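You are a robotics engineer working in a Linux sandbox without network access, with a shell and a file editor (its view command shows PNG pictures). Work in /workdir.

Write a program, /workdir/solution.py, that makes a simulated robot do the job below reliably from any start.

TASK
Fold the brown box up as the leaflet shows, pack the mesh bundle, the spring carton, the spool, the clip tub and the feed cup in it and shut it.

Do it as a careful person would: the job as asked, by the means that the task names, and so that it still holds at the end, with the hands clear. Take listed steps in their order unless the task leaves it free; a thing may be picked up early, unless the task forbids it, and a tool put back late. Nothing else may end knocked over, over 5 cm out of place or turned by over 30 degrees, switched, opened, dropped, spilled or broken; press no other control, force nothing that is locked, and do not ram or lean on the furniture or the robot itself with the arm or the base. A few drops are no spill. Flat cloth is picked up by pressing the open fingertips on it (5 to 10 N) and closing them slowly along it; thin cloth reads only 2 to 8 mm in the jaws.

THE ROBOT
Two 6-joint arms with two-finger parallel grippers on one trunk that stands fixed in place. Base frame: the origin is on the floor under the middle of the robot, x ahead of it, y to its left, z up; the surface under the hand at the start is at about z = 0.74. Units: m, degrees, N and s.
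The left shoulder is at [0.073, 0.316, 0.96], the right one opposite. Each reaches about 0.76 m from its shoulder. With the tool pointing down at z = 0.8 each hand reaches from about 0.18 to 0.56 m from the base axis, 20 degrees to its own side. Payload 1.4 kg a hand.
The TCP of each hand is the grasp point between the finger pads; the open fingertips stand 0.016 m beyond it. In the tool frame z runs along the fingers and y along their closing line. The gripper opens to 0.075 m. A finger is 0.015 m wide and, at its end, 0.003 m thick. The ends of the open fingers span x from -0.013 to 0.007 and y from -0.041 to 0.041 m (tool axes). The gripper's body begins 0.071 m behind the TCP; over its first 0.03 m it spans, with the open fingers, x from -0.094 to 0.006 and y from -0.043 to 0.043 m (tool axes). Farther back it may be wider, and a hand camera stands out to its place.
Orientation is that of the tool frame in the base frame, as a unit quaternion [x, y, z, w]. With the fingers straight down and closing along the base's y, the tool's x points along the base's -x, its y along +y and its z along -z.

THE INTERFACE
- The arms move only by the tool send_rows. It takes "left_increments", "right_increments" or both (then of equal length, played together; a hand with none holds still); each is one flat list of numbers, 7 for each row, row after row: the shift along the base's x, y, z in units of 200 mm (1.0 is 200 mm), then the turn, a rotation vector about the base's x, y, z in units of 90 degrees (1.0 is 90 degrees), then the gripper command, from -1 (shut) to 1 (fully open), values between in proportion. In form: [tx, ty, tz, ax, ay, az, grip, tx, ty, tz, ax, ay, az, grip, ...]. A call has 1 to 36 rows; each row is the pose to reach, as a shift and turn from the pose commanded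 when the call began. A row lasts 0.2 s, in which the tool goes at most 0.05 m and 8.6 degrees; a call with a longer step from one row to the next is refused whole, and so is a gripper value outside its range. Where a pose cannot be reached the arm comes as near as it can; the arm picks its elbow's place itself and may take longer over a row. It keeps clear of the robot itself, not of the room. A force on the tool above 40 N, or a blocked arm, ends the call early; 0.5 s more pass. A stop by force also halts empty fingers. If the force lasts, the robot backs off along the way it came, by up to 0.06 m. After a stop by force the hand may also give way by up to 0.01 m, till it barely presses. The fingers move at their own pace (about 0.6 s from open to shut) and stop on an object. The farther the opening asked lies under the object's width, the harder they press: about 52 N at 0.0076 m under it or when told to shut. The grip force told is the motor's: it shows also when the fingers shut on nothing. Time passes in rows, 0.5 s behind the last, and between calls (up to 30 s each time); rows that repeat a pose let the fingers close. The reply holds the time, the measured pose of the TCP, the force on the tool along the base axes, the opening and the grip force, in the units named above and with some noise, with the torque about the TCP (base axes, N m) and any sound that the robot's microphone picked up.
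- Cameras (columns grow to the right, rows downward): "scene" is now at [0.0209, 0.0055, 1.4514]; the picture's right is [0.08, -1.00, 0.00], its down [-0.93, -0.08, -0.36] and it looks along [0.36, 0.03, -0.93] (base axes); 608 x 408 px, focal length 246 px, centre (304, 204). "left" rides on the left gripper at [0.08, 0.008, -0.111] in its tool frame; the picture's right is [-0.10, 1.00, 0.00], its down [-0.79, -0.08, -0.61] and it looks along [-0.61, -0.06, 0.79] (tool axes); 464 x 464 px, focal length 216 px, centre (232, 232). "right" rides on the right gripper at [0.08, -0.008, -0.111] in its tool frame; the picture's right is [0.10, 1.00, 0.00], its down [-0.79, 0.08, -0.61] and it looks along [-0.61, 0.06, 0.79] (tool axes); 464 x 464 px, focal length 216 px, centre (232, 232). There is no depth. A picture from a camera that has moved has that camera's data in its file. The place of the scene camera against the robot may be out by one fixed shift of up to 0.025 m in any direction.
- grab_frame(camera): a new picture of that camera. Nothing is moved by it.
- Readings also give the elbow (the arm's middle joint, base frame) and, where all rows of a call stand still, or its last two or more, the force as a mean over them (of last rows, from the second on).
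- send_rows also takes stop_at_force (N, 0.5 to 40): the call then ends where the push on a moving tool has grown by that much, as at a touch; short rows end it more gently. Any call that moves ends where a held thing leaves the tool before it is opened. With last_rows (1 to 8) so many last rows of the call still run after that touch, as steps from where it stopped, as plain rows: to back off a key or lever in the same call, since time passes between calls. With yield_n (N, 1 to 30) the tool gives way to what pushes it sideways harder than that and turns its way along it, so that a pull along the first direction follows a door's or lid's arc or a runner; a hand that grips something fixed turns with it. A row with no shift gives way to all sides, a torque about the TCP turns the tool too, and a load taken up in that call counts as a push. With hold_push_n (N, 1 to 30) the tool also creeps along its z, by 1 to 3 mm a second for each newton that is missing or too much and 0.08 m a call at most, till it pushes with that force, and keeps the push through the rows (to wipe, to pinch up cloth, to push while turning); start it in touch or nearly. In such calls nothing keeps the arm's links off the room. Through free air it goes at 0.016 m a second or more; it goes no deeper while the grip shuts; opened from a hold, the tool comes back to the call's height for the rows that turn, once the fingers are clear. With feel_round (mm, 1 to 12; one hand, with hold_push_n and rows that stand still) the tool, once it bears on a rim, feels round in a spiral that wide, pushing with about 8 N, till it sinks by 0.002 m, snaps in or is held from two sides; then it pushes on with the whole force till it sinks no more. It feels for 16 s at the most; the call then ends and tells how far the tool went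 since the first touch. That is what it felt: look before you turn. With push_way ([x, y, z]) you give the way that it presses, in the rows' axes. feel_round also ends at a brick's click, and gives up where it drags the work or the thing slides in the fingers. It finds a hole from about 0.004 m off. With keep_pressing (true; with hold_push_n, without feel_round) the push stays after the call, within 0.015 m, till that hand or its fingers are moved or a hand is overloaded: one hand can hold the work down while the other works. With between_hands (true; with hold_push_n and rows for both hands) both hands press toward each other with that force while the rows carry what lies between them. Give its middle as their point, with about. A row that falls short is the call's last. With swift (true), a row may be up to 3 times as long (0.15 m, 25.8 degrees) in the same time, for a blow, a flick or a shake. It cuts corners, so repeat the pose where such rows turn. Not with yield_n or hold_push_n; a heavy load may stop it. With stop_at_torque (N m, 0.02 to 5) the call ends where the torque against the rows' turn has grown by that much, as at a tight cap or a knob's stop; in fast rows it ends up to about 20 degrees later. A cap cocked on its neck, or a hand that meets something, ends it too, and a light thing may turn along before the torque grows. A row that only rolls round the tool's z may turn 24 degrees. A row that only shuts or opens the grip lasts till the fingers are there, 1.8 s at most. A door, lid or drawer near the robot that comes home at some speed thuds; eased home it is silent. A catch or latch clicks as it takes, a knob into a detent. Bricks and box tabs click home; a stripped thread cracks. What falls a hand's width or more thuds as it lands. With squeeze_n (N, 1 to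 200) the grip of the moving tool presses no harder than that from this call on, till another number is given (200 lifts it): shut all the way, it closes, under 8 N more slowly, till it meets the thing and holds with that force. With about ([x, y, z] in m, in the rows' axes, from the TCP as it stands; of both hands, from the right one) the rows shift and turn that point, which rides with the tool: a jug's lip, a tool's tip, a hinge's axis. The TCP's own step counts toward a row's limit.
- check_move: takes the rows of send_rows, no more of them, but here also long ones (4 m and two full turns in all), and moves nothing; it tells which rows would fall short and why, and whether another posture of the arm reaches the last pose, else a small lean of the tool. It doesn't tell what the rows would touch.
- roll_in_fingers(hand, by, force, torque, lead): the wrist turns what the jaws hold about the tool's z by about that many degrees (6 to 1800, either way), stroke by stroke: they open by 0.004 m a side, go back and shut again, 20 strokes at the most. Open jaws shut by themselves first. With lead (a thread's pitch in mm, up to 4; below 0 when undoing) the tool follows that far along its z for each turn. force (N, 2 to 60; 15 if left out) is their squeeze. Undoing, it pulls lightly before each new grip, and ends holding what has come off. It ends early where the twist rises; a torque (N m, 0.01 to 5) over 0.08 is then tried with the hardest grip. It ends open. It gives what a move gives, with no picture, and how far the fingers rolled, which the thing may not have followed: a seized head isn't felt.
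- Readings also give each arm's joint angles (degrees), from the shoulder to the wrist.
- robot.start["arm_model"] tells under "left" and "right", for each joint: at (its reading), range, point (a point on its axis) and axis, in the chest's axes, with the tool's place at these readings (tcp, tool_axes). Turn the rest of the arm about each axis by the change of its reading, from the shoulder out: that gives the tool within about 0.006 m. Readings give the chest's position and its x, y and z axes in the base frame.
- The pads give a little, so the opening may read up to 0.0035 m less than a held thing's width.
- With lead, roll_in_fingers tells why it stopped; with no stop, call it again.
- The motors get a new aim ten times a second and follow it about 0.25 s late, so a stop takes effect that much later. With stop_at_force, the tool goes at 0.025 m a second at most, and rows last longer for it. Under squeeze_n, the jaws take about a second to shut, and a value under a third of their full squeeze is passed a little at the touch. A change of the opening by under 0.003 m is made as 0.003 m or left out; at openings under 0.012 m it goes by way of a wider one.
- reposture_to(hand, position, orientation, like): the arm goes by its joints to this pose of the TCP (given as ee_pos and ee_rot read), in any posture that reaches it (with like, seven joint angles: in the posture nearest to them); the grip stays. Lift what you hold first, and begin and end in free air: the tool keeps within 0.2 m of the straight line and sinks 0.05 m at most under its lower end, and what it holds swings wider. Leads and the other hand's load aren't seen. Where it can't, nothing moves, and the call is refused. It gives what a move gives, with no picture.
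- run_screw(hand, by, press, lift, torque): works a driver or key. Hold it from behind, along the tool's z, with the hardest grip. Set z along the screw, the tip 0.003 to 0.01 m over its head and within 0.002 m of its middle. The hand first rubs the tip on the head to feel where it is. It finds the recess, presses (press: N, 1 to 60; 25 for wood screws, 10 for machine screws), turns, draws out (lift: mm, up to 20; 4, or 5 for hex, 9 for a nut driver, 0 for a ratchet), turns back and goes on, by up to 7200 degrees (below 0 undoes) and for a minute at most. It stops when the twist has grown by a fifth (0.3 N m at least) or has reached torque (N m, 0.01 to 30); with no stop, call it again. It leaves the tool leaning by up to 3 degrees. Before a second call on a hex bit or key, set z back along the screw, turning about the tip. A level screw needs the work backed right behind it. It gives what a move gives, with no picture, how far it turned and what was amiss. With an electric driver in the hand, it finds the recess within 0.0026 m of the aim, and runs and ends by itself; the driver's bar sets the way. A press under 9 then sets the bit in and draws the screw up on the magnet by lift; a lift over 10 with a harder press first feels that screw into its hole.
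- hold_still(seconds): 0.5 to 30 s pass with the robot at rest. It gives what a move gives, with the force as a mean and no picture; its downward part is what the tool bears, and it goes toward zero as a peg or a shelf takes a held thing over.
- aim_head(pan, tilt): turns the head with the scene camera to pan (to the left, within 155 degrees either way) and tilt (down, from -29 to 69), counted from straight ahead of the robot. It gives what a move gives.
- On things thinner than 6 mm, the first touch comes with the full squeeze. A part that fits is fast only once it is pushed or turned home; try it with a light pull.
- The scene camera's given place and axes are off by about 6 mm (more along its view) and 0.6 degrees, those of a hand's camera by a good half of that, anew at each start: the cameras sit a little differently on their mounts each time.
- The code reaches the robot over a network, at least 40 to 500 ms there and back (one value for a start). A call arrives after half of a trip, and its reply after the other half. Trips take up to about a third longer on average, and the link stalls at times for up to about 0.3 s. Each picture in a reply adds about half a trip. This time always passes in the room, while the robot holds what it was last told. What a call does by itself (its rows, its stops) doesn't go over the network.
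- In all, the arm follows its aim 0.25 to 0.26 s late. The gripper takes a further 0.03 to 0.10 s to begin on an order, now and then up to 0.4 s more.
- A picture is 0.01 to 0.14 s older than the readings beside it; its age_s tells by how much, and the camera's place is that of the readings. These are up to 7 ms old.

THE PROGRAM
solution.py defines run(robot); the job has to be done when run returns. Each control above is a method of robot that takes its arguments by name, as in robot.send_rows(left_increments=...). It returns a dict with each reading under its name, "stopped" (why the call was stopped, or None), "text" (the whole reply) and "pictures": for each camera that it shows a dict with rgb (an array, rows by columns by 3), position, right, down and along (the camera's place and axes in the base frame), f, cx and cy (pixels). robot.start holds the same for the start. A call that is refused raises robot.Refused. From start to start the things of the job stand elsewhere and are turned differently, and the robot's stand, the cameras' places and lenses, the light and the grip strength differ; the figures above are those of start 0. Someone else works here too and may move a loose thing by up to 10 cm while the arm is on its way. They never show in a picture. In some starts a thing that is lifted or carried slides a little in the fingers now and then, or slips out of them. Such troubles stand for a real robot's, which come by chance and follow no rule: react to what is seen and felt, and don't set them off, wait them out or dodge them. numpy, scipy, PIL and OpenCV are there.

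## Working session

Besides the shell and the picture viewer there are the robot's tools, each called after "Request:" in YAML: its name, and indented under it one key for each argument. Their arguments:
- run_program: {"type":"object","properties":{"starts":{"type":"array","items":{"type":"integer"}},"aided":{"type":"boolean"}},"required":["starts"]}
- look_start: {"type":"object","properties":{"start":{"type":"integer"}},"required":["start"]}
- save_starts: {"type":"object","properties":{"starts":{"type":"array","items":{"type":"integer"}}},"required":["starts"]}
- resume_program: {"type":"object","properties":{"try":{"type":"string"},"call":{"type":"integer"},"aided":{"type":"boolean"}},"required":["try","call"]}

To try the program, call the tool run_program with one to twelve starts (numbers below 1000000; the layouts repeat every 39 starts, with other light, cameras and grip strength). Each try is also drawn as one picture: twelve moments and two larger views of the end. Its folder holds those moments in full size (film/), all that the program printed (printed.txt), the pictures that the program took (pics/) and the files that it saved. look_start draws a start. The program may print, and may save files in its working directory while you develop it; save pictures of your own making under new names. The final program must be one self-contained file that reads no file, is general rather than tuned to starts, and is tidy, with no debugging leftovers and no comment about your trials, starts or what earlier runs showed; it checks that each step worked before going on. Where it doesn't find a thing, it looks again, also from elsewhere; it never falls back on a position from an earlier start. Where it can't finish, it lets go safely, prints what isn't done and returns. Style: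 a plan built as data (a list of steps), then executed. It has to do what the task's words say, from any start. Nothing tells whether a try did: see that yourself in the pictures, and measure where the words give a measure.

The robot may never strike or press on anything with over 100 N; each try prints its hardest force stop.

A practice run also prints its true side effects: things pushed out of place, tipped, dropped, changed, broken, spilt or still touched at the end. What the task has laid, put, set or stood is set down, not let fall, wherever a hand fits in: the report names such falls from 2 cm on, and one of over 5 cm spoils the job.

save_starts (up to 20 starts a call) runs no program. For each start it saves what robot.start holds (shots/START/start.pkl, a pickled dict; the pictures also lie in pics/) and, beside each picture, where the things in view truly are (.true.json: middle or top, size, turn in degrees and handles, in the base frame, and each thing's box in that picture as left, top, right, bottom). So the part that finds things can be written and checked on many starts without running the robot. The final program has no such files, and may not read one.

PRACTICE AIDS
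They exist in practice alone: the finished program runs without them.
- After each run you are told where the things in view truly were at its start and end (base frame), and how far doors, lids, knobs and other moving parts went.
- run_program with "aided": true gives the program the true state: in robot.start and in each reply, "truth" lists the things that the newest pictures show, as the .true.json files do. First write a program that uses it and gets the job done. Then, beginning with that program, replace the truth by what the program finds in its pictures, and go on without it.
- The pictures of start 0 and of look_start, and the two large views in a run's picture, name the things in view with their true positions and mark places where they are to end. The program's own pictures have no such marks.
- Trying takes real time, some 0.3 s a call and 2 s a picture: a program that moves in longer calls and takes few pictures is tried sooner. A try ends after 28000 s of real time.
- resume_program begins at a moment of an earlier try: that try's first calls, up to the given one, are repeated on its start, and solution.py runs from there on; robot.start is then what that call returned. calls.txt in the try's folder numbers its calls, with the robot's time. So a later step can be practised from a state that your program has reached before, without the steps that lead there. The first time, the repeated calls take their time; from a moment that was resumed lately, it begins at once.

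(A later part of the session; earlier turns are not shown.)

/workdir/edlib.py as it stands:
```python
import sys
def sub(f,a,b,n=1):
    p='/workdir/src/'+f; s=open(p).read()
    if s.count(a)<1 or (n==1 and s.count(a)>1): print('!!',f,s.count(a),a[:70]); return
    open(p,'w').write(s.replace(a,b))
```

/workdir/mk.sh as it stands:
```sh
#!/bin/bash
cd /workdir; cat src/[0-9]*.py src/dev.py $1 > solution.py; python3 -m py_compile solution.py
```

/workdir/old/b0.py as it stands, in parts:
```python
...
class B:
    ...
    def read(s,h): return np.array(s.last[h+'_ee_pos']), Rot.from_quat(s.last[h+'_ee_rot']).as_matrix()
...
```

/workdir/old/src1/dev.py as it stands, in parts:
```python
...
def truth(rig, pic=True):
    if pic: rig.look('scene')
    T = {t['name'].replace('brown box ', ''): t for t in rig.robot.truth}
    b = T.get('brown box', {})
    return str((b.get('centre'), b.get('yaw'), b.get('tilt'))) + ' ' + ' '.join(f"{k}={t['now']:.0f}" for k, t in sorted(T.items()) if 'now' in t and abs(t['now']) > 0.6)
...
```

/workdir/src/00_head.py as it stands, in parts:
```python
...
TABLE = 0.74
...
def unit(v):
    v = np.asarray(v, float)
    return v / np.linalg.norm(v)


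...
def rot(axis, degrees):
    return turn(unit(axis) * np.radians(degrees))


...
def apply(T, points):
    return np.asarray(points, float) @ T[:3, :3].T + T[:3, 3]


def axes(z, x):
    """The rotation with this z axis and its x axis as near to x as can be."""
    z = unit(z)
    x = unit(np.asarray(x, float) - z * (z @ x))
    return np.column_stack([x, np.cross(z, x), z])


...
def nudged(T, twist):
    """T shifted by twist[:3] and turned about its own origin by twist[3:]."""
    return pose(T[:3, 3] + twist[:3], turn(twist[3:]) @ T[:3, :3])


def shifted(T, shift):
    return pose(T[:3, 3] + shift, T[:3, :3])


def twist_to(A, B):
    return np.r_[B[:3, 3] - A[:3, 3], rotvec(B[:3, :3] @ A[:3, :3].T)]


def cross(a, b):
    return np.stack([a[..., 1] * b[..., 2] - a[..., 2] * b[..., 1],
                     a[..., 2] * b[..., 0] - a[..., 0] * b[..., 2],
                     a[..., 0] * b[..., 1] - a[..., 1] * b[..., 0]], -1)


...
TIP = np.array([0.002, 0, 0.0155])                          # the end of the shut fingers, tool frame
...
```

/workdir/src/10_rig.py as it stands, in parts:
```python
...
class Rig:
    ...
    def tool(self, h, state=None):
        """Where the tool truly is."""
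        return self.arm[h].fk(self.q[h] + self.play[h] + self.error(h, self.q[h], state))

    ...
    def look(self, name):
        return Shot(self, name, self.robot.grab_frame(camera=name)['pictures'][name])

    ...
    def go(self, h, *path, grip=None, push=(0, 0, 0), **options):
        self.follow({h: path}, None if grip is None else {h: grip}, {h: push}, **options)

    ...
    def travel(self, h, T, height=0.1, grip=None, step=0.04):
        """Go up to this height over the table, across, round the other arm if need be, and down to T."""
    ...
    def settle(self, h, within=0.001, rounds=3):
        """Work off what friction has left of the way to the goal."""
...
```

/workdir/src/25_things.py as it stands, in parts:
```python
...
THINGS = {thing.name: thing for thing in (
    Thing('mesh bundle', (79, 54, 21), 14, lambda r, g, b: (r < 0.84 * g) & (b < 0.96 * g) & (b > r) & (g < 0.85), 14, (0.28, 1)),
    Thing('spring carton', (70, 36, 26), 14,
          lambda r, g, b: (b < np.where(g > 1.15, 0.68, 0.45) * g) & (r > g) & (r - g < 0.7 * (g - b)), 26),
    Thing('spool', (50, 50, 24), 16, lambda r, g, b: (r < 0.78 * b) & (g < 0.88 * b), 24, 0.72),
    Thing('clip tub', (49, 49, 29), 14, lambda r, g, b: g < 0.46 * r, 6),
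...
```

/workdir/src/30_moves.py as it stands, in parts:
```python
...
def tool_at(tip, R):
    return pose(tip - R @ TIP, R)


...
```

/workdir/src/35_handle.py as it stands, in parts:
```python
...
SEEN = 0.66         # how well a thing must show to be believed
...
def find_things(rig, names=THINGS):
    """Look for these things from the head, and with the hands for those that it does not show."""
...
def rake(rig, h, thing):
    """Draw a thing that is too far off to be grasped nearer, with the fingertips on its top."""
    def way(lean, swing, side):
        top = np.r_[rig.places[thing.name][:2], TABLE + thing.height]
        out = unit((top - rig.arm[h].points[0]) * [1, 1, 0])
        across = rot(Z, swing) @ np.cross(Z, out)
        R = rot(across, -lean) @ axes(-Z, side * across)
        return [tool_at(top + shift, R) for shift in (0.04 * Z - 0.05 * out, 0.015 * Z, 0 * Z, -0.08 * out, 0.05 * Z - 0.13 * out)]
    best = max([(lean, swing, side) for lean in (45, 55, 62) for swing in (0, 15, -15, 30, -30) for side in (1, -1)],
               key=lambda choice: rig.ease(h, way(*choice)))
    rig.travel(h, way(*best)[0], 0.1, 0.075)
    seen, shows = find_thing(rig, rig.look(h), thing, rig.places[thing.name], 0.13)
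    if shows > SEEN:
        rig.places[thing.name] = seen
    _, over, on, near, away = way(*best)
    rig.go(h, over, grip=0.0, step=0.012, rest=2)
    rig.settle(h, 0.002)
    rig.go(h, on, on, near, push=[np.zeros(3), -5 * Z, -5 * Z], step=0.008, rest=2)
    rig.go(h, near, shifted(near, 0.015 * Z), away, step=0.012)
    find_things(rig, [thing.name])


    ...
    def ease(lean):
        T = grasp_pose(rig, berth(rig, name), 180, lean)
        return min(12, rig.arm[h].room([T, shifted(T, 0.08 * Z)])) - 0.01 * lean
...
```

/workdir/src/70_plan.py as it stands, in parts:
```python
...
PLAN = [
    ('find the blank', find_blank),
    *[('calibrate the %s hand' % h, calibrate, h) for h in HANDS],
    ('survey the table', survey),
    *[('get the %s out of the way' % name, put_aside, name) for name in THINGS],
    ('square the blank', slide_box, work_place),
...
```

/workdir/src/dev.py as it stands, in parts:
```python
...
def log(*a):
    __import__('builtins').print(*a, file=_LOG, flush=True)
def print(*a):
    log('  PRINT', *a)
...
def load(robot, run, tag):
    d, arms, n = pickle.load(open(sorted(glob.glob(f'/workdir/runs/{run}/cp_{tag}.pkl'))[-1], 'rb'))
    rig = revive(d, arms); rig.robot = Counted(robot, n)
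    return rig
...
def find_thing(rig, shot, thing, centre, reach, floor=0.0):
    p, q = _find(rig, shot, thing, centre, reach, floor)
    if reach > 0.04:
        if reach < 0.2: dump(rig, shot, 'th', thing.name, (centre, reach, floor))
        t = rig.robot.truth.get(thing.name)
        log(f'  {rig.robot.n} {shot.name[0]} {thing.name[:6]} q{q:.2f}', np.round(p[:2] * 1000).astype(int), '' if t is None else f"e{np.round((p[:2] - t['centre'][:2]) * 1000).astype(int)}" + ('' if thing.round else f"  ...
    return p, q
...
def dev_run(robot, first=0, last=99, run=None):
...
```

```bash
cd /workdir; cat src/dev.py; cat g.sh s.sh; grep -h "tilt" runs/134_start107/log.txt | head -5;  grep -h "tilt" runs/123_start21/log.txt | head -3; sed -n 73,84p runs/135_start53/log.txt
```

```text
import pickle, sys, os, time, glob, traceback
np.set_printoptions(precision=1, suppress=True, linewidth=200)
TRACE = False; RAW = ''; RESCUE = False; DUMP = True
_LOG = open('log.txt', 'w')
def log(*a):
    __import__('builtins').print(*a, file=_LOG, flush=True)
def print(*a):
    log('  PRINT', *a)
def short(k): return ''.join(w[0] for w in k.split()).upper() if k != 'lid flap' else 'FL'
class Counted:
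    def __init__(s, robot, n=0): s._r = robot; s.n = n; s.truth = {}; s.start = robot.start; s.Refused = robot.Refused; s.t = 0; s.pics = 0
    def __getattr__(s, k):
        f = getattr(s._r, k)
        def g(**kw):
            s.n += 1; s.pics += k == 'grab_frame'
            r = f(**kw); s.t = r.get('time_s', s.t)
            if 'truth' in r: s.truth = {t['name'].replace('brown box ', ''): t for t in r['truth']}
            extra = [l for l in r['text'].split('\n') if not l.startswith(('left_', 'right_', 'chest', 'head', 'time_s', 'stops so far', 'left joints allow', 'you aimed', 'right joints allow'))]
            if r.get('stopped'): extra.append([int(np.linalg.norm(r[h + '_ft_force'])) for h in HANDS])
            if extra and k != 'grab_frame': log('   !', s.n, k, str(extra).replace('(the readings are from after the stop)', '').replace('the force on the tool passed its limit at', '')[:190], '|', str(r.get('stopped'))[:40])
            return r
        return g
def save(rig, tag):
    pickle.dump(({k: v for k, v in rig.__dict__.items() if k not in ('arm', 'robot', 'tracker')}, {h: a.__dict__ for h, a in rig.arm.items()}, rig.robot.n), open(f'cp_{tag}.pkl', 'wb'))
def revive(d, arms):
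    rig = Rig.__new__(Rig); rig.middle = 0.044; rig.caution = 0.015; rig.worked = set(); rig.fixed = set(); rig.__dict__.update(d); rig.arm = {}
    for h in HANDS: rig.arm[h] = Arm.__new__(Arm); rig.arm[h].__dict__.update(arms[h])
    return rig
def load(robot, run, tag):
    d, arms, n = pickle.load(open(sorted(glob.glob(f'/workdir/runs/{run}/cp_{tag}.pkl'))[-1], 'rb'))
    rig = revive(d, arms); rig.robot = Counted(robot, n)
    return rig
def true_state(T):
    a, b = [], []
    for k in ('front wall', 'back wall', 'left side', 'right side'):
        if k in T: a.append(PANELS[k].crease[:2]); b.append(T[k]['pivot'][:2])
    P = None
    if 'brown box' in T:
        a.append([0, 0]); b.append(T['brown box']['centre'][:2]); a = np.array(a) @ [1, 1j]; b = np.array(b) @ [1, 1j]
        yaw = np.angle(((b - b.mean()) * np.conj(a - a.mean())).sum() + 0.01 * np.exp(1j * np.radians(T['brown box']['yaw'])))
        c = b.mean() - a.mean() * np.exp(1j * yaw); P = np.array([c.real, c.imag, yaw])
    return P, {k: t['now'] for k, t in T.items() if 'now' in t}
def dump(rig, shot, kind, *args):
    if DUMP: pickle.dump(({k: v for k, v in rig.__dict__.items() if k not in ('arm', 'robot', 'tracker')}, {h: a.__dict__ for h, a in rig.arm.items()},
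                     shot.name, shot.picture, *args, rig.robot.truth), open(f'{kind}_{rig.robot.n:04d}.pkl', 'wb'))
_fit = fit_box
def fit_box(rig, shot, loose=(), start=None):
    dump(rig, shot, 'ob' if start is None or not os.path.exists(f'ob_{rig.robot.n:04d}.pkl') else 'oc', loose, start)
    ok = _fit(rig, shot, loose, start); P, ang = true_state(rig.robot.truth); names = [n for n, _, _ in loose]
    off = '' if P is None else ' '.join(f'{v:.0f}' for v in np.r_[(rig.state[BOX] - P)[:2] * 1000]) + f' {(np.degrees(rig.state[32] - P[2]) + 180) % 360 - 180:.1f}'
    rig.told = getattr(rig, 'told', {})
    show = [k for k in HINGE if k in names or k in ang and (abs(ang[k] - rig.angle(k)) > 3.5 or abs(ang[k] - rig.told.get(k, 0)) > 2.5)]
    rig.told.update({k: ang[k] for k in show if k in ang})
    log(f'  {rig.robot.n} {shot.name[0]}', '' if ok else 'NOFIT', *rig.quality, f'({rig.state[30]*1000:.0f} {rig.state[31]*1000:.0f} {np.degrees(rig.state[32]):.0f})', f'e[{off}]',
        *[f'{short(k)}={rig.angle(k):.0f}' + (f'/{ang[k]:.0f}' if k in ang else '') for k in show])
    if RESCUE:
        for k in ang:
            if abs(ang[k] - rig.angle(k)) > 6: rig.expect({k: ang[k]})
    return ok
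_take = Rig.take
def take(rig, reply):
    _take(rig, reply); rig.reply = {k: v for k, v in reply.items() if k not in ('pictures', 'truth')}
    return reply
Rig.take = take
_look = Rig.look
def look(rig, name):
    pic = rig.robot.grab_frame(camera=name)['pictures'][name]; shot = Shot(rig, name, pic); shot.picture = pic
    return shot
Rig.look = look
_find = find_thing
def find_thing(rig, shot, thing, centre, reach, floor=0.0):
    p, q = _find(rig, shot, thing, centre, reach, floor)
    if reach > 0.04:
        if reach < 0.2: dump(rig, shot, 'th', thing.name, (centre, reach, floor))
        t = rig.robot.truth.get(thing.name)
        log(f'  {rig.robot.n} {shot.name[0]} {thing.name[:6]} q{q:.2f}', np.round(p[:2] * 1000).astype(int), '' if t is None else f"e{np.round((p[:2] - t['centre'][:2]) * 1000).astype(int)}" + ('' if thing.round else f" {(np.degrees(p[2]) - t['yaw'] + 90) % 180 - 90:.0f}") + (f" tilt {t['tilt']}" if t.get('tilt') else ''))
    return p, q
_table = find_table
def find_table(rig, shot):
    _table(rig, shot); log('  table', round(rig.edge * 1000), round(rig.middle * 1000), np.round(rig.leaflet * 1000).astype(int), round(work_place(rig)[0] * 1000))
_send = Rig.send
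def send(rig, aims, grips, *a, **kw):
    try: _send(rig, aims, grips, *a, **kw)
    finally:
        for h in aims:
            m = twist_to(rig.read[h], aims[h][-1]); a, b = np.linalg.norm(m[:3]) * 1000, np.degrees(np.linalg.norm(m[3:]))
            if a > 122 or b > 23: log(f'   lag {rig.robot.n} {a:.0f} {b:.0f}', np.round(np.linalg.norm(rig.force(h))))
        if TRACE:
            for h in aims: trace(rig, h)
Rig.send = send
def trace(rig, h, tag=''):
    g = rig.width(h); T = inv(rig.box()) @ rig.tool(h); P, ang = true_state(rig.robot.truth)
    a, b = (apply(T, TIP + [0, s * g / 2, 0]) * 1000 for s in (1, -1)); rig.told = getattr(rig, 'told', {})
    new = {k: v for k, v in ang.items() if abs(v - rig.told.get(k, 0)) > (0.4 if k == "wall top" and v > 60 else 1.5)}; rig.told.update(new)
    if P is not None and np.abs((P - getattr(rig, 'P0', 0)) * [1, 1, 0.15]).max() > 0.0015: rig.P0 = P; tag += ' B%.0f,%.0f,%.1f' % (P[0] * 1e3, P[1] * 1e3, np.degrees(P[2]) % 360)
    if rig.push[OTHER[h]].any(): tag += ' H%d' % np.linalg.norm(rig.force(OTHER[h]))
    log('   ', rig.robot.n, tag, h[0], a, *([b] if g > .001 else []), 'g', round(g * 1000, 1), round(rig.reply[h + '_grasp_force']), 'roll', round(np.degrees(np.arcsin(T[2, 1]))), 'F', np.round(rig.box()[:3, :3].T @ rig.force(h)).astype(int), *[f'{short(k)}={v:.0f}' for k, v in new.items()])
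def dev_run(robot, first=0, last=99, run=None):
    rig = load(robot, run, first) if run else Rig(Counted(robot))
    def wrap(k, text, action):
        def f(rig, *a):
            if getattr(rig, 'at_step', -1) != k or k == first and not hasattr(f, 'x'):
                f.x = 1; rig.at_step = k; save(rig, k); log(f'#{k} {text} @{rig.robot.n} t{rig.robot.t:.0f}')
            action(rig, *a)
        return f
    try: execute(rig, [(t, wrap(k, t, act), *a) for k, (t, act, *a) in enumerate(PLAN) if first <= k <= last])
    except Exception: log(traceback.format_exc()[-900:])
    save(rig, last + 1); log(f'#end @{rig.robot.n} t{rig.robot.t:.0f} pics {rig.robot.pics}')
#!/bin/bash
# g.sh RUN START FROM [TO] : log between steps (T=1 with trace lines)
cd /workdir; awk -v a="#$3" -v b="#$(( ${4:-$3} + 1 ))" '$1==a{p=1} $1==b{p=0} p' runs/$1*_start$2/log.txt | grep -Ev "$([ -z "$T" ] && echo '^    [0-9]|^   lag' || echo '^   lag')" | sed -E 's/ +/ /g; s/\[ /[/g; s/; the commanded pose is now the measured one//; s/\| stopped.*//; s/send_rows //; s/roll //; s/stopped in row/row/; s/the held thing left the tool/LEFT/; s/\.([] ])/\1/g' | cut -c1-${W:-150}
#!/bin/bash
# s.sh RUN : troubles of each start
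cd /workdir; for d in runs/$1*; do echo "== $d"; grep -E '^#|PRINT|Error|File' $d/log.txt | sed -E 's/; the commanded pose.*//; s/ +/ /g; s/stopped in row/row/; s/PRINT [^:]*:/ -/; s/the force on the tool passed its limit at//; s/\(the readings.*//' | cut -c1-110 | awk '/^#/{h=$0; next} {if(h)print h; h=""; print} END{print h}'; done; date +%H:%M
  1005 l mesh b q0.80 [358 -31] e[ 11 -21] -3 tilt 20
  883 l mesh b q1.10 [303 -42] e[-6 -5] 0 tilt 19
#6 get the spool out of the way @67 t143
    68  r [339.2 325.8 316.1] [352.9 399.1 316.3] g 74.6 0 roll 0 F [-1 -1 -1]
    69  l [-235.4 -186.    31. ] [-270.3 -178.3   96.9] g 75.0 0 roll -62 F [5 0 3]
  70 l spool q1.25 [782 278] e[ 1 -6]
    71  l [-305.4 -170.    41.6] g 0.0 37 roll -62 F [ 8 -2  2]
    72  l [-304.3 -169.9   37.6] g 0.0 37 roll -62 F [ 6 -1  2]
    73  l [-226.1 -185.5   20.5] g 0.0 36 roll -62 F [-5  1  2]
    74  l [-176.5 -197.9   69.9] g 0.0 37 roll -61 F [-4  1 -2]
    75  l [ 212.  -356.   316.4] g 0.0 37 roll 0 F [-2  1 -2]
  76 s spool q1.22 [704 278] e[ 3 -6]
    77  l [-204.4 -189.2   91.9] [-152.9 -200.6   38.6] g 75.0 0 roll 45 F [0 0 1]
  78 l spool q1.26 [703 283] e[ 2 -1]
```

```bash
cd /workdir; for f in runs/1[0-3]*/log.txt; do python3 - "$f" <<'E'
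import sys,re
L=open(sys.argv[1]).read().split('\n')
step=None
for i,l in enumerate(L):
    if l.startswith('#'): step=l
    if step and 'out of the way' in step:
        m=re.match(r'\s*(\d+)\s.*?([lr]) \[\s*(\S+)\s+(\S+)\s+(\S+?)\s*\] g\s+0\.\d\s+(\d+) roll\s+(-?\d+)',l)
        if m and float(m[5])<32:
            prev=[x for x in L[max(0,i-4):i] if ' q' in x]
            nxt=[x for x in L[i:i+5] if ' q' in x]
            print(sys.argv[1].split('/')[1],'z',m[5],'lean',m[7],prev[-1].strip() if prev else '', '->', nxt[0].strip() if nxt else '')
E
done; cat lay.py | head -30; ls shots | wc -l
```

```text
124_start14 z 22.2 lean -53 69 l spool q1.26 [781 278] e[ 0 -6] -> 
124_start14 z 20.1 lean -55  -> 77 s spool q1.25 [704 274] e[ 3 -7]
124_start14 z -1. lean 41 79 l spool q1.27 [704 279] e[ 3 -2] -> 85 s spool q1.25 [696 275] e[ 2 -7]
124_start14 z -1. lean 41 87 l spool q1.27 [697 280] e[ 3 -2] -> 93 s spool q1.25 [690 276] e[ 3 -7]
134_start65 z 3.8 lean 0 49 r spring q1.08 [ 483 -357] e[-4 -7] 3 -> 
135_start49 z 25.9 lean -45 67 l clip t q1.15 [711 416] e[ 4 -6] -> 72 s clip t q1.12 [643 404] e[ 8 -3]
135_start53 z 20.5 lean -62 70 l spool q1.25 [782 278] e[ 1 -6] -> 76 s spool q1.22 [704 278] e[ 3 -6]
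135_start53 z -0.4 lean 41 78 l spool q1.26 [703 283] e[ 2 -1] -> 84 s spool q0.50 [658 291] e[17  2] tilt 90
135_start53 z -0.8 lean -58 95 l spool q0.77 [681 306] e[40 17] tilt 90 -> 100 s spool q0.45 [626 285] e[18  3] tilt 90
135_start59 z 20. lean -61 51 l spool q1.24 [634 364] e[-19  12] -> 56 s spool q1.26 [569 357] e[-9 11]
import json,pickle
import numpy as np
P={}
for s in range(39):
    T={}
    for c in ['scene','left','right']:
        for t in json.load(open(f'shots/{s}/pics/000_{c}.true.json'))['things']:
            T[t['name']]=t
    b=T['brown box'];a=np.radians(b['yaw']);R=np.array([[np.cos(a),-np.sin(a)],[np.sin(a),np.cos(a)]])
    d=pickle.load(open(f'shots/{s}/start.pkl','rb'))
    sc=d['pictures']['scene']
    print(s,b['centre'][:2],b['yaw'],'|',*[(k[:4],T[k]['centre'][:2]) if k in T else k+'?' for k in ['mesh bundle','spool','clip tub','spring carton','feed cup']],sc['position'],sc['f'],d['head pan, tilt'])
    for k,t in T.items():
        if 'pivot' in t:
            f=lambda p:R.T@(np.array(p[:2])-b['centre'][:2])
            P.setdefault(k,[]).append(np.r_[f(t['centre']),f(t['pivot']),R.T@t['axis'][:2],f(t['handles'][0]) if 'handles' in t else [0,0]])
for k,v in sorted(P.items()):
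    v=np.array(v);print(k,len(v),np.round(np.median(v,0)*1000,1),np.round(v.std(0)*1000,1))
39
```

```bash
cd /workdir; cat > e.py <<'E'
TRACE=1
def rake(rig, h, thing):
    def way(lean, swing, side):
        top = np.r_[rig.places[thing.name][:2], TABLE + thing.height]
        out = unit((top - rig.arm[h].points[0]) * [1, 1, 0])
        across = rot(Z, swing) @ np.cross(Z, out)
        R = rot(across, -lean) @ axes(-Z, side * across)
        top = top + BEYOND * out
        return [tool_at(top + shift, R) for shift in (0.04 * Z - 0.05 * out, 0.015 * Z, 0 * Z, -0.08 * out, 0.05 * Z - 0.13 * out)]
    best = max([(lean, swing, side) for lean in (45, 55, 62) for swing in (0, 15, -15, 30, -30) for side in (1, -1)],
               key=lambda choice: rig.ease(h, way(*choice)))
    log('best', best)
    rig.travel(h, way(*best)[0], 0.1, 0.075)
    seen, shows = find_thing(rig, rig.look(h), thing, rig.places[thing.name], 0.13)
    if shows > SEEN:
        rig.places[thing.name] = seen
    _, over, on, near, away = way(*best)
    rig.go(h, over, grip=0.0, step=0.012, rest=2)
    rig.settle(h, 0.002)
    def tell():
        t = rig.robot.truth.get(thing.name)
        log('   tip', np.round(apply(rig.tool(h), TIP) * 1000), t and np.round(np.array(t['centre']) * 1000), t and t.get('tilt'))
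    tell()
    rig.go(h, on, on, push=[np.zeros(3), -5 * Z], step=0.008, rest=2); tell()
    for s in np.linspace(0, 1, 9)[1:]:
        rig.go(h, nudged(on, s * twist_to(on, near)), push=-5 * Z, step=0.008, rest=0); tell()
    rig.go(h, near, shifted(near, 0.015 * Z), away, step=0.012)
    find_things(rig, [thing.name])
BEYOND = 0.0
def run(robot): dev_run(robot, 6, 6, '135_start53')
TRIES=1
E
./mk.sh e.py
```

```text
(no output)
```

Request:
resume_program:
  try: "135_start53"
  call: 67
  aided: true

```text
start 53: the program ran to its end; ended at 295 s after 76 calls; force stops 0; side effects: none; picture: runs/136_start53/film.png
truly, at the start (base frame, m): brown box middle [0.508, 0.057, 0.741], turned -169.0 degrees; mesh bundle middle [0.644, 0.272, 0.75], turned -153.0 degrees; brown box inside top [0.508, 0.056, 0.743], turned -169.0 degrees; spring carton middle [0.545, -0.431, 0.753], turned -179.0 degrees; spool middle [0.781, 0.284, 0.752], turned -92.0 degrees; clip tub middle [0.519, 0.432, 0.754], turned 72.0 degrees; feed cup middle [0.347, -0.256, 0.755], turned -164.0 degrees; brown box right back ear middle [0.418, -0.07, 0.741], turned to 0.0 degrees (shut 90.0, open 0.0); brown box right lid wing middle [0.448, -0.173, 0.741], turned to 0.0 degrees (shut 90.0, open 0.0); brown box right front ear middle [0.376, 0.144, 0.741], turned to -0.0 degrees (shut 90.0, open 0.0); brown box right side middle [0.397, 0.035, 0.741], turned to 0.0 degrees (shut 90.0, open 0.0); brown box inner wall middle [0.477, 0.212, 0.741], turned to 0.0 degrees (shut 90.0, open 0.0); brown box wall top middle [0.482, 0.188, 0.741], turned to -0.0 degrees (shut 90.0, open 0.0); brown box front wall middle [0.487, 0.164, 0.741], turned to -0.0 degrees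 (shut 90.0, open 0.0); brown box back wall middle [0.529, -0.049, 0.741], turned to -0.0 degrees (shut 90.0, open 0.0); brown box lid middle [0.549, -0.15, 0.741], turned to 0.0 degrees (shut 90.0, open 0.0)
truly, at the end (base frame, m): brown box middle [0.508, 0.057, 0.741], turned -169.0 degrees; mesh bundle middle [0.405, 0.395, 0.75], turned -178.0 degrees; brown box inside top [0.508, 0.056, 0.743], turned -169.0 degrees; spring carton middle [0.408, -0.375, 0.753], turned -179.0 degrees; spool middle [0.585, 0.272, 0.765], turned -90.0 degrees; clip tub middle [0.519, 0.432, 0.754], turned 72.0 degrees; feed cup middle [0.347, -0.256, 0.755], turned -164.0 degrees; brown box right front ear middle [0.376, 0.144, 0.741], turned to -0.0 degrees (shut 90.0, open 0.0); brown box right lid wing middle [0.448, -0.173, 0.741], turned to 0.0 degrees (shut 90.0, open 0.0); brown box inner wall middle [0.477, 0.212, 0.741], turned to 0.0 degrees (shut 90.0, open 0.0)
truly, parts that move: brown box right back ear turns from 90 (shut) to 0 (open) degrees: 0 at the start, 0 to 0 on the way, 0 at the end; brown box right lid wing turns from 90 (shut) to 0 (open) degrees: 0 at the start, 0 to 0 on the way, 0 at the end; brown box right front ear turns from 90 (shut) to 0 (open) degrees: -0 at the start, -0 to -0 on the way, -0 at the end; brown box right side turns from 90 (shut) to 0 (open) degrees: 0 at the start, 0 to 0 on the way, 0 at the end; brown box inner wall turns from 90 (shut) to 0 (open) degrees: 0 at the start, 0 to 0 on the way, 0 at the end; brown box wall top turns from 90 (shut) to 0 (open) degrees: -0 at the start, -0 to -0 on the way, -0 at the end; brown box front wall turns from 90 (shut) to 0 (open) degrees: -0 at the start, -0 to -0 on the way,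 -0 at the end; brown box back wall turns from 90 (shut) to 0 (open) degrees: -0 at the start, -0 to -0 on the way, -0 at the end
```

```bash
cd /workdir; grep -E "best|tip|spool|PRINT" runs/136*/log.txt | cut -c1-150
```

```text
#6 get the spool out of the way @67 t0
best (62, 0, -1)
  70 l spool q1.26 [782 278] e[ 1 -6]
   tip [782. 277. 777.] [781. 284. 752.] 0
   tip [779. 278. 759.] [781. 284. 752.] 0
   tip [770. 277. 759.] [773. 283. 752.] 0
   tip [762. 277. 760.] [764. 283. 752.] 0
   tip [751. 276. 760.] [754. 282. 752.] 0
   tip [741. 275. 760.] [743. 282. 752.] 0
   tip [731. 276. 760.] [734. 282. 752.] 0
   tip [721. 276. 760.] [724. 283. 752.] 0
   tip [711. 277. 761.] [714. 283. 752.] 0
   tip [700. 278. 761.] [703. 284. 752.] 0
  84 s spool q1.23 [707 278] e[ 4 -6]
best (45, 0, 1)
  86 l spool q1.27 [705 283] e[ 2 -1]
   tip [704. 282. 780.] [703. 284. 752.] 0
   tip [702. 283. 761.] [703. 284. 752.] 0
   tip [695. 283. 761.] [701. 284. 752.] 0
   tip [686. 284. 762.] [699. 285. 752.] 0
   tip [674. 286. 761.] [695. 285. 759.] 17
   tip [648. 289. 739.] [661. 274. 765.] 90
   tip [640. 290. 739.] [661. 268. 765.] 90
   tip [629. 289. 740.] [661. 268. 765.] 90
   tip [619. 288. 740.] [661. 268. 765.] 90
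   tip [609. 288. 740.] [661. 268. 765.] 90
  99 s spool q0.39 [679 269] e[18  1] tilt 90
  101 l spool q0.69 [710 254] e[ 49 -14] tilt 90
best (45, 0, 1)
  104 l spool q0.64 [673 262] e[12 -6] tilt 90
   tip [710. 255. 779.] [661. 268. 765.] 90
   tip [709. 255. 768.] [661. 267. 765.] 89
   tip [703. 256. 768.] [655. 268. 765.] 90
   tip [695. 256. 769.] [647. 269. 765.] 90
   tip [686. 256. 769.] [638. 269. 765.] 90
   tip [676. 257. 769.] [628. 269. 765.] 90
   tip [666. 256. 769.] [618. 269. 765.] 90
   tip [657. 257. 770.] [608. 270. 765.] 90
   tip [647. 258. 770.] [599. 271. 765.] 90
   tip [636. 259. 770.] [588. 271. 765.] 90
  119 s spool q0.35 [600 273] e[15  1] tilt 90
  121 l spool q0.70 [631 258] e[ 46 -14] tilt 90
  125 l spool q0.67 [600 269] e[15 -3] tilt 90
  127 l spool q0.72 [624 262] e[ 39 -10] tilt 90
  129 l spool q0.37 [626 274] e[41  2] tilt 90
  131 s spool q0.35 [600 273] e[15  1] tilt 90
  133 l spool q0.28 [600 296] e[15 24] tilt 90
  136 r spool q0.00 [-320 -774] e[ -905 -1046] tilt 90
  139 l spool q0.75 [604 262] e[ 19 -10] tilt 90
  142 l spool q0.73 [640 268] e[55 -4] tilt 90
  PRINT get the spool out of the way: the spool is not to be made out
  PRINT Not done: get the spool out of the way
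```

```bash
cd /workdir; python3 - <<'E'
s=open('e.py').read()
s=s.replace("    log('best', best)\n","    best = CH.pop(0); BEYOND = best[3]; best = best[:3]; log('best', best, rig.ease(h, way(*best)))\n").replace("BEYOND * out","globals().get('B', 0) * out").replace("BEYOND = best[3];","globals()['B'] = best[3];")
s=s.replace("-0.08 * out, 0.05 * Z - 0.13 * out","-0.03 * out, 0.05 * Z - 0.08 * out").replace("np.linspace(0, 1, 9)","np.linspace(0, 1, 4)")
s=s.replace("def run(robot): dev_run(robot, 6, 6, '135_start53')","""CH=[(62,0,-1,0.012),(62,0,1,0.012),(55,0,1,0.012),(45,0,-1,0.012),(45,0,1,0.012),(45,0,1,0.028),(55,0,1,0.028),(62,0,1,0.028)]
def exp(rig):
    while CH: rake(rig,'left',THINGS['spool'])
PLAN[6]=('exp',exp)
def run(robot): dev_run(robot, 6, 6, '135_start53')""")
open('e.py','w').write(s)
E
./mk.sh e.py
```

```text
(no output)
```

Request:
resume_program:
  try: "135_start53"
  call: 67
  aided: true

```text
start 53: the program ran to its end; ended at 342 s after 87 calls; force stops 0; side effects: none; picture: runs/137_start53/film.png
truly, at the start (base frame, m): brown box middle [0.508, 0.057, 0.741], turned -169.0 degrees; mesh bundle middle [0.644, 0.272, 0.75], turned -153.0 degrees; brown box inside top [0.508, 0.056, 0.743], turned -169.0 degrees; spring carton middle [0.545, -0.431, 0.753], turned -179.0 degrees; spool middle [0.781, 0.284, 0.752], turned -92.0 degrees; clip tub middle [0.519, 0.432, 0.754], turned 72.0 degrees; feed cup middle [0.347, -0.256, 0.755], turned -164.0 degrees; brown box right back ear middle [0.418, -0.07, 0.741], turned to 0.0 degrees (shut 90.0, open 0.0); brown box right lid wing middle [0.448, -0.173, 0.741], turned to 0.0 degrees (shut 90.0, open 0.0); brown box right front ear middle [0.376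, 0.144, 0.741], turned to -0.0 degrees (shut 90.0, open 0.0); brown box right side middle [0.397, 0.035, 0.741], turned to 0.0 degrees (shut 90.0, open 0.0); brown box inner wall middle [0.477, 0.212, 0.741], turned to 0.0 degrees (shut 90.0, open 0.0); brown box wall top middle [0.482, 0.188, 0.741], turned to -0.0 degrees (shut 90.0, open 0.0); brown box front wall middle [0.487, 0.164, 0.741], turned to -0.0 degrees (shut 90.0, open 0.0); brown box back wall middle [0.529, -0.049, 0.741], turned to -0.0 degrees (shut 90.0, open 0.0); brown box lid middle [0.549, -0.15, 0.741], turned to 0.0 degrees (shut 90.0, open 0.0)
truly, at the end (base frame, m): brown box middle [0.508, 0.057, 0.741], turned -169.0 degrees; mesh bundle middle [0.405, 0.395, 0.75], turned -178.0 degrees; brown box inside top [0.508, 0.056, 0.743], turned -169.0 degrees; spring carton middle [0.408, -0.375, 0.753], turned -179.0 degrees; spool middle [0.609, 0.294, 0.752], turned -87.0 degrees; clip tub middle [0.519, 0.432, 0.754], turned 72.0 degrees; feed cup middle [0.347, -0.256, 0.755], turned -164.0 degrees; brown box right front ear middle [0.376, 0.144, 0.741], turned to -0.0 degrees (shut 90.0, open 0.0); brown box right lid wing middle [0.448, -0.173, 0.741], turned to 0.0 degrees (shut 90.0, open 0.0); brown box inner wall middle [0.477, 0.212, 0.741], turned to 0.0 degrees (shut 90.0, open 0.0)
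truly, parts that move: brown box right back ear turns from 90 (shut) to 0 (open) degrees: 0 at the start, 0 to 0 on the way, 0 at the end; brown box right lid wing turns from 90 (shut) to 0 (open) degrees: 0 at the start, 0 to 0 on the way, 0 at the end; brown box right front ear turns from 90 (shut) to 0 (open) degrees: -0 at the start, -0 to -0 on the way, -0 at the end; brown box right side turns from 90 (shut) to 0 (open) degrees: 0 at the start, 0 to 0 on the way, 0 at the end; brown box inner wall turns from 90 (shut) to 0 (open) degrees: 0 at the start, 0 to 0 on the way, 0 at the end; brown box wall top turns from 90 (shut) to 0 (open) degrees: -0 at the start, -0 to -0 on the way, -0 at the end; brown box front wall turns from 90 (shut) to 0 (open) degrees: -0 at the start, -0 to -0 on the way, -0 at the end; brown box back wall turns from 90 (shut) to 0 (open) degrees: -0 at the start, -0 to -0 on the way, -0 at the end
```

```bash
cd /workdir; grep -E "best|tip|PRINT|Error" runs/137*/log.txt | cut -c1-150
```

```text
best (62, 0, -1) -13.451037643961179
   tip [794. 277. 779.] [781. 284. 752.] 0
   tip [791. 277. 758.] [781. 284. 752.] 0
   tip [783. 277. 760.] [773. 283. 752.] 0
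   tip [772. 277. 759.] [763. 283. 752.] 0
   tip [764. 276. 760.] [755. 282. 752.] 0
best (62, 0, 1) -9.064945547783
   tip [764. 282. 778.] [753. 282. 752.] 0
   tip [762. 282. 760.] [754. 282. 752.] 0
   tip [754. 283. 760.] [746. 283. 752.] 0
   tip [745. 283. 760.] [737. 284. 752.] 0
   tip [734. 285. 760.] [727. 285. 752.] 0
best (55, 0, 1) -9.0
   tip [740. 283. 780.] [726. 285. 752.] 0
   tip [736. 284. 760.] [726. 285. 752.] 0
   tip [729. 285. 761.] [719. 286. 752.] 0
   tip [718. 286. 761.] [709. 286. 752.] 0
   tip [708. 287. 761.] [699. 287. 752.] 0
best (45, 0, -1) -7.818539239453848
   tip [716. 283. 778.] [698. 287. 752.] 0
   tip [712. 283. 761.] [699. 287. 752.] 0
   tip [705. 283. 761.] [696. 287. 752.] 0
   tip [695. 282. 761.] [688. 287. 752.] 0
   tip [686. 282. 761.] [680. 286. 752.] 0
best (45, 0, 1) -5.0
   tip [695. 284. 780.] [680. 286. 752.] 0
   tip [692. 284. 761.] [680. 286. 752.] 0
   tip [685. 285. 762.] [678. 286. 752.] 0
   tip [676. 286. 762.] [676. 286. 752.] 0
   tip [666. 287. 762.] [673. 287. 752.] 0
best (45, 0, 1) -5.0
   tip [705. 285. 781.] [673. 287. 752.] 0
   tip [702. 285. 761.] [673. 287. 752.] 0
   tip [694. 286. 761.] [672. 287. 752.] 0
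   tip [687. 287. 761.] [671. 287. 752.] 0
   tip [676. 288. 762.] [662. 288. 752.] 0
best (55, 0, 1) -3.8024932796460336
   tip [695. 286. 779.] [662. 288. 752.] 0
   tip [693. 286. 761.] [664. 288. 752.] 1
   tip [685. 287. 762.] [656. 289. 752.] 0
   tip [675. 288. 762.] [646. 290. 752.] 0
   tip [665. 289. 762.] [638. 291. 752.] 0
best (62, 0, 1) 7.705173925990198
   tip [669. 290. 778.] [637. 291. 752.] 0
   tip [667. 290. 761.] [637. 291. 753.] 1
   tip [659. 291. 762.] [629. 292. 752.] 0
   tip [649. 292. 762.] [620. 293. 752.] 0
   tip [639. 293. 762.] [610. 294. 752.] 0
```

```bash
cd /workdir; cat rk.py | head -50; python3 - <<'E'
import json, numpy as np
for s in range(39):
    T={}
    for c in ['scene','left','right']:
        for t in json.load(open(f'shots/{s}/pics/000_{c}.true.json'))['things']:
            T[t['name']]=t
    for k in ['mesh bundle','spool','clip tub','spring carton','feed cup']:
        if k in T:
            p=np.array(T[k]['centre'][:2]); d=np.hypot(p[0]-0.073,abs(p[1])-0.316)
            if d>0.575: print(s,k,p,round(d,3))
E
```

```text
import re,glob,sys
for f in sorted(sum([glob.glob(f'/workdir/runs/{p}_*/log.txt') for p in sys.argv[1:]],[])):
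    step=-1; tr=[]; ang=None; pend=None; out={}
    for l in open(f):
        m=re.match(r'#(\d+)',l)
        if m: step=int(m.group(1)); tr=[]; ang=None; pend=None
        if step not in (10,11,12,22,23,24): continue
        m=re.search(r' g ([\d.]+) (-?\d+) roll (-?\d+)',l)
        if m:
            tr.append((float(m.group(1)),int(m.group(2)),int(m.group(3))))
            if abs(tr[-1][2])>22 and len(tr)>3 and tr[-3][0]<60 and abs(tr[-2][2])<8: pend=tr[-3:]
            continue
        m=re.search(r'e\[.*?\].*? (?:IW|LS|RS|LLW|RLW|FL)=(-?\d+)(?:/(-?\d+))?',l)
        if 'e[' in l:
            key={10:'IW',24:'FL'}.get(step,'[LR]S' if step<13 else '[LR]LW')
            m=re.search(r' '+key+r'=(-?\d+)(?:/(-?\d+))?',l)
            new=int(m.group(2) or m.group(1)) if m else 0
            if pend and (ang or 0)<5: out.setdefault(step,[]).append(f'{pend[0][0]-pend[1][0]:.0f}/{pend[1][1]}>{new}')
            pend=None; ang=new
    print(f.split('/')[-2], ' | '.join(f'{k}: '+' '.join(v) for k,v in out.items()))
10 clip tub [0.707 0.422] 0.643
10 feed cup [ 0.667 -0.315] 0.594
14 spool [0.781 0.284] 0.709
16 spool [0.656 0.232] 0.589
20 spool [0.653 0.352] 0.581
29 mesh bundle [0.631 0.478] 0.581
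31 spool [0.729 0.248] 0.66
34 spool [0.746 0.282] 0.674
34 clip tub [0.671 0.368] 0.6
35 feed cup [ 0.666 -0.367] 0.595
36 mesh bundle [0.665 0.33 ] 0.592
```

```bash
cd /workdir; python3 - <<'E'
exec(open('/workdir/edlib.py').read())
sub('35_handle.py','''    """Draw a thing that is too far off to be grasped nearer, with the fingertips on its top."""''','''    """Draw a thing that is too far off to be grasped nearer. The fingers lie nearly flat on its top, where they hold
    best, and beyond its middle, so that it does not tip."""''')
sub('35_handle.py','''        return [tool_at(top + shift, R) for shift in (0.04 * Z - 0.05 * out, 0.015 * Z, 0 * Z, -0.08 * out, 0.05 * Z - 0.13 * out)]
    best = max([(lean, swing, side) for lean in (45, 55, 62) for swing''','''        return [tool_at(top + 0.3 * thing.width * out + shift, R)
                for shift in (0.04 * Z - 0.06 * out, 0.015 * Z, 0 * Z, -0.08 * out, 0.05 * Z - 0.13 * out)]
    best = max([(lean, swing, side) for lean in (62, 56) for swing''')
E
printf "TRACE=1\ndef run(robot): dev_run(robot, 0, 8)\n" > e.py; ./mk.sh e.py
```

```text
(no output)
```

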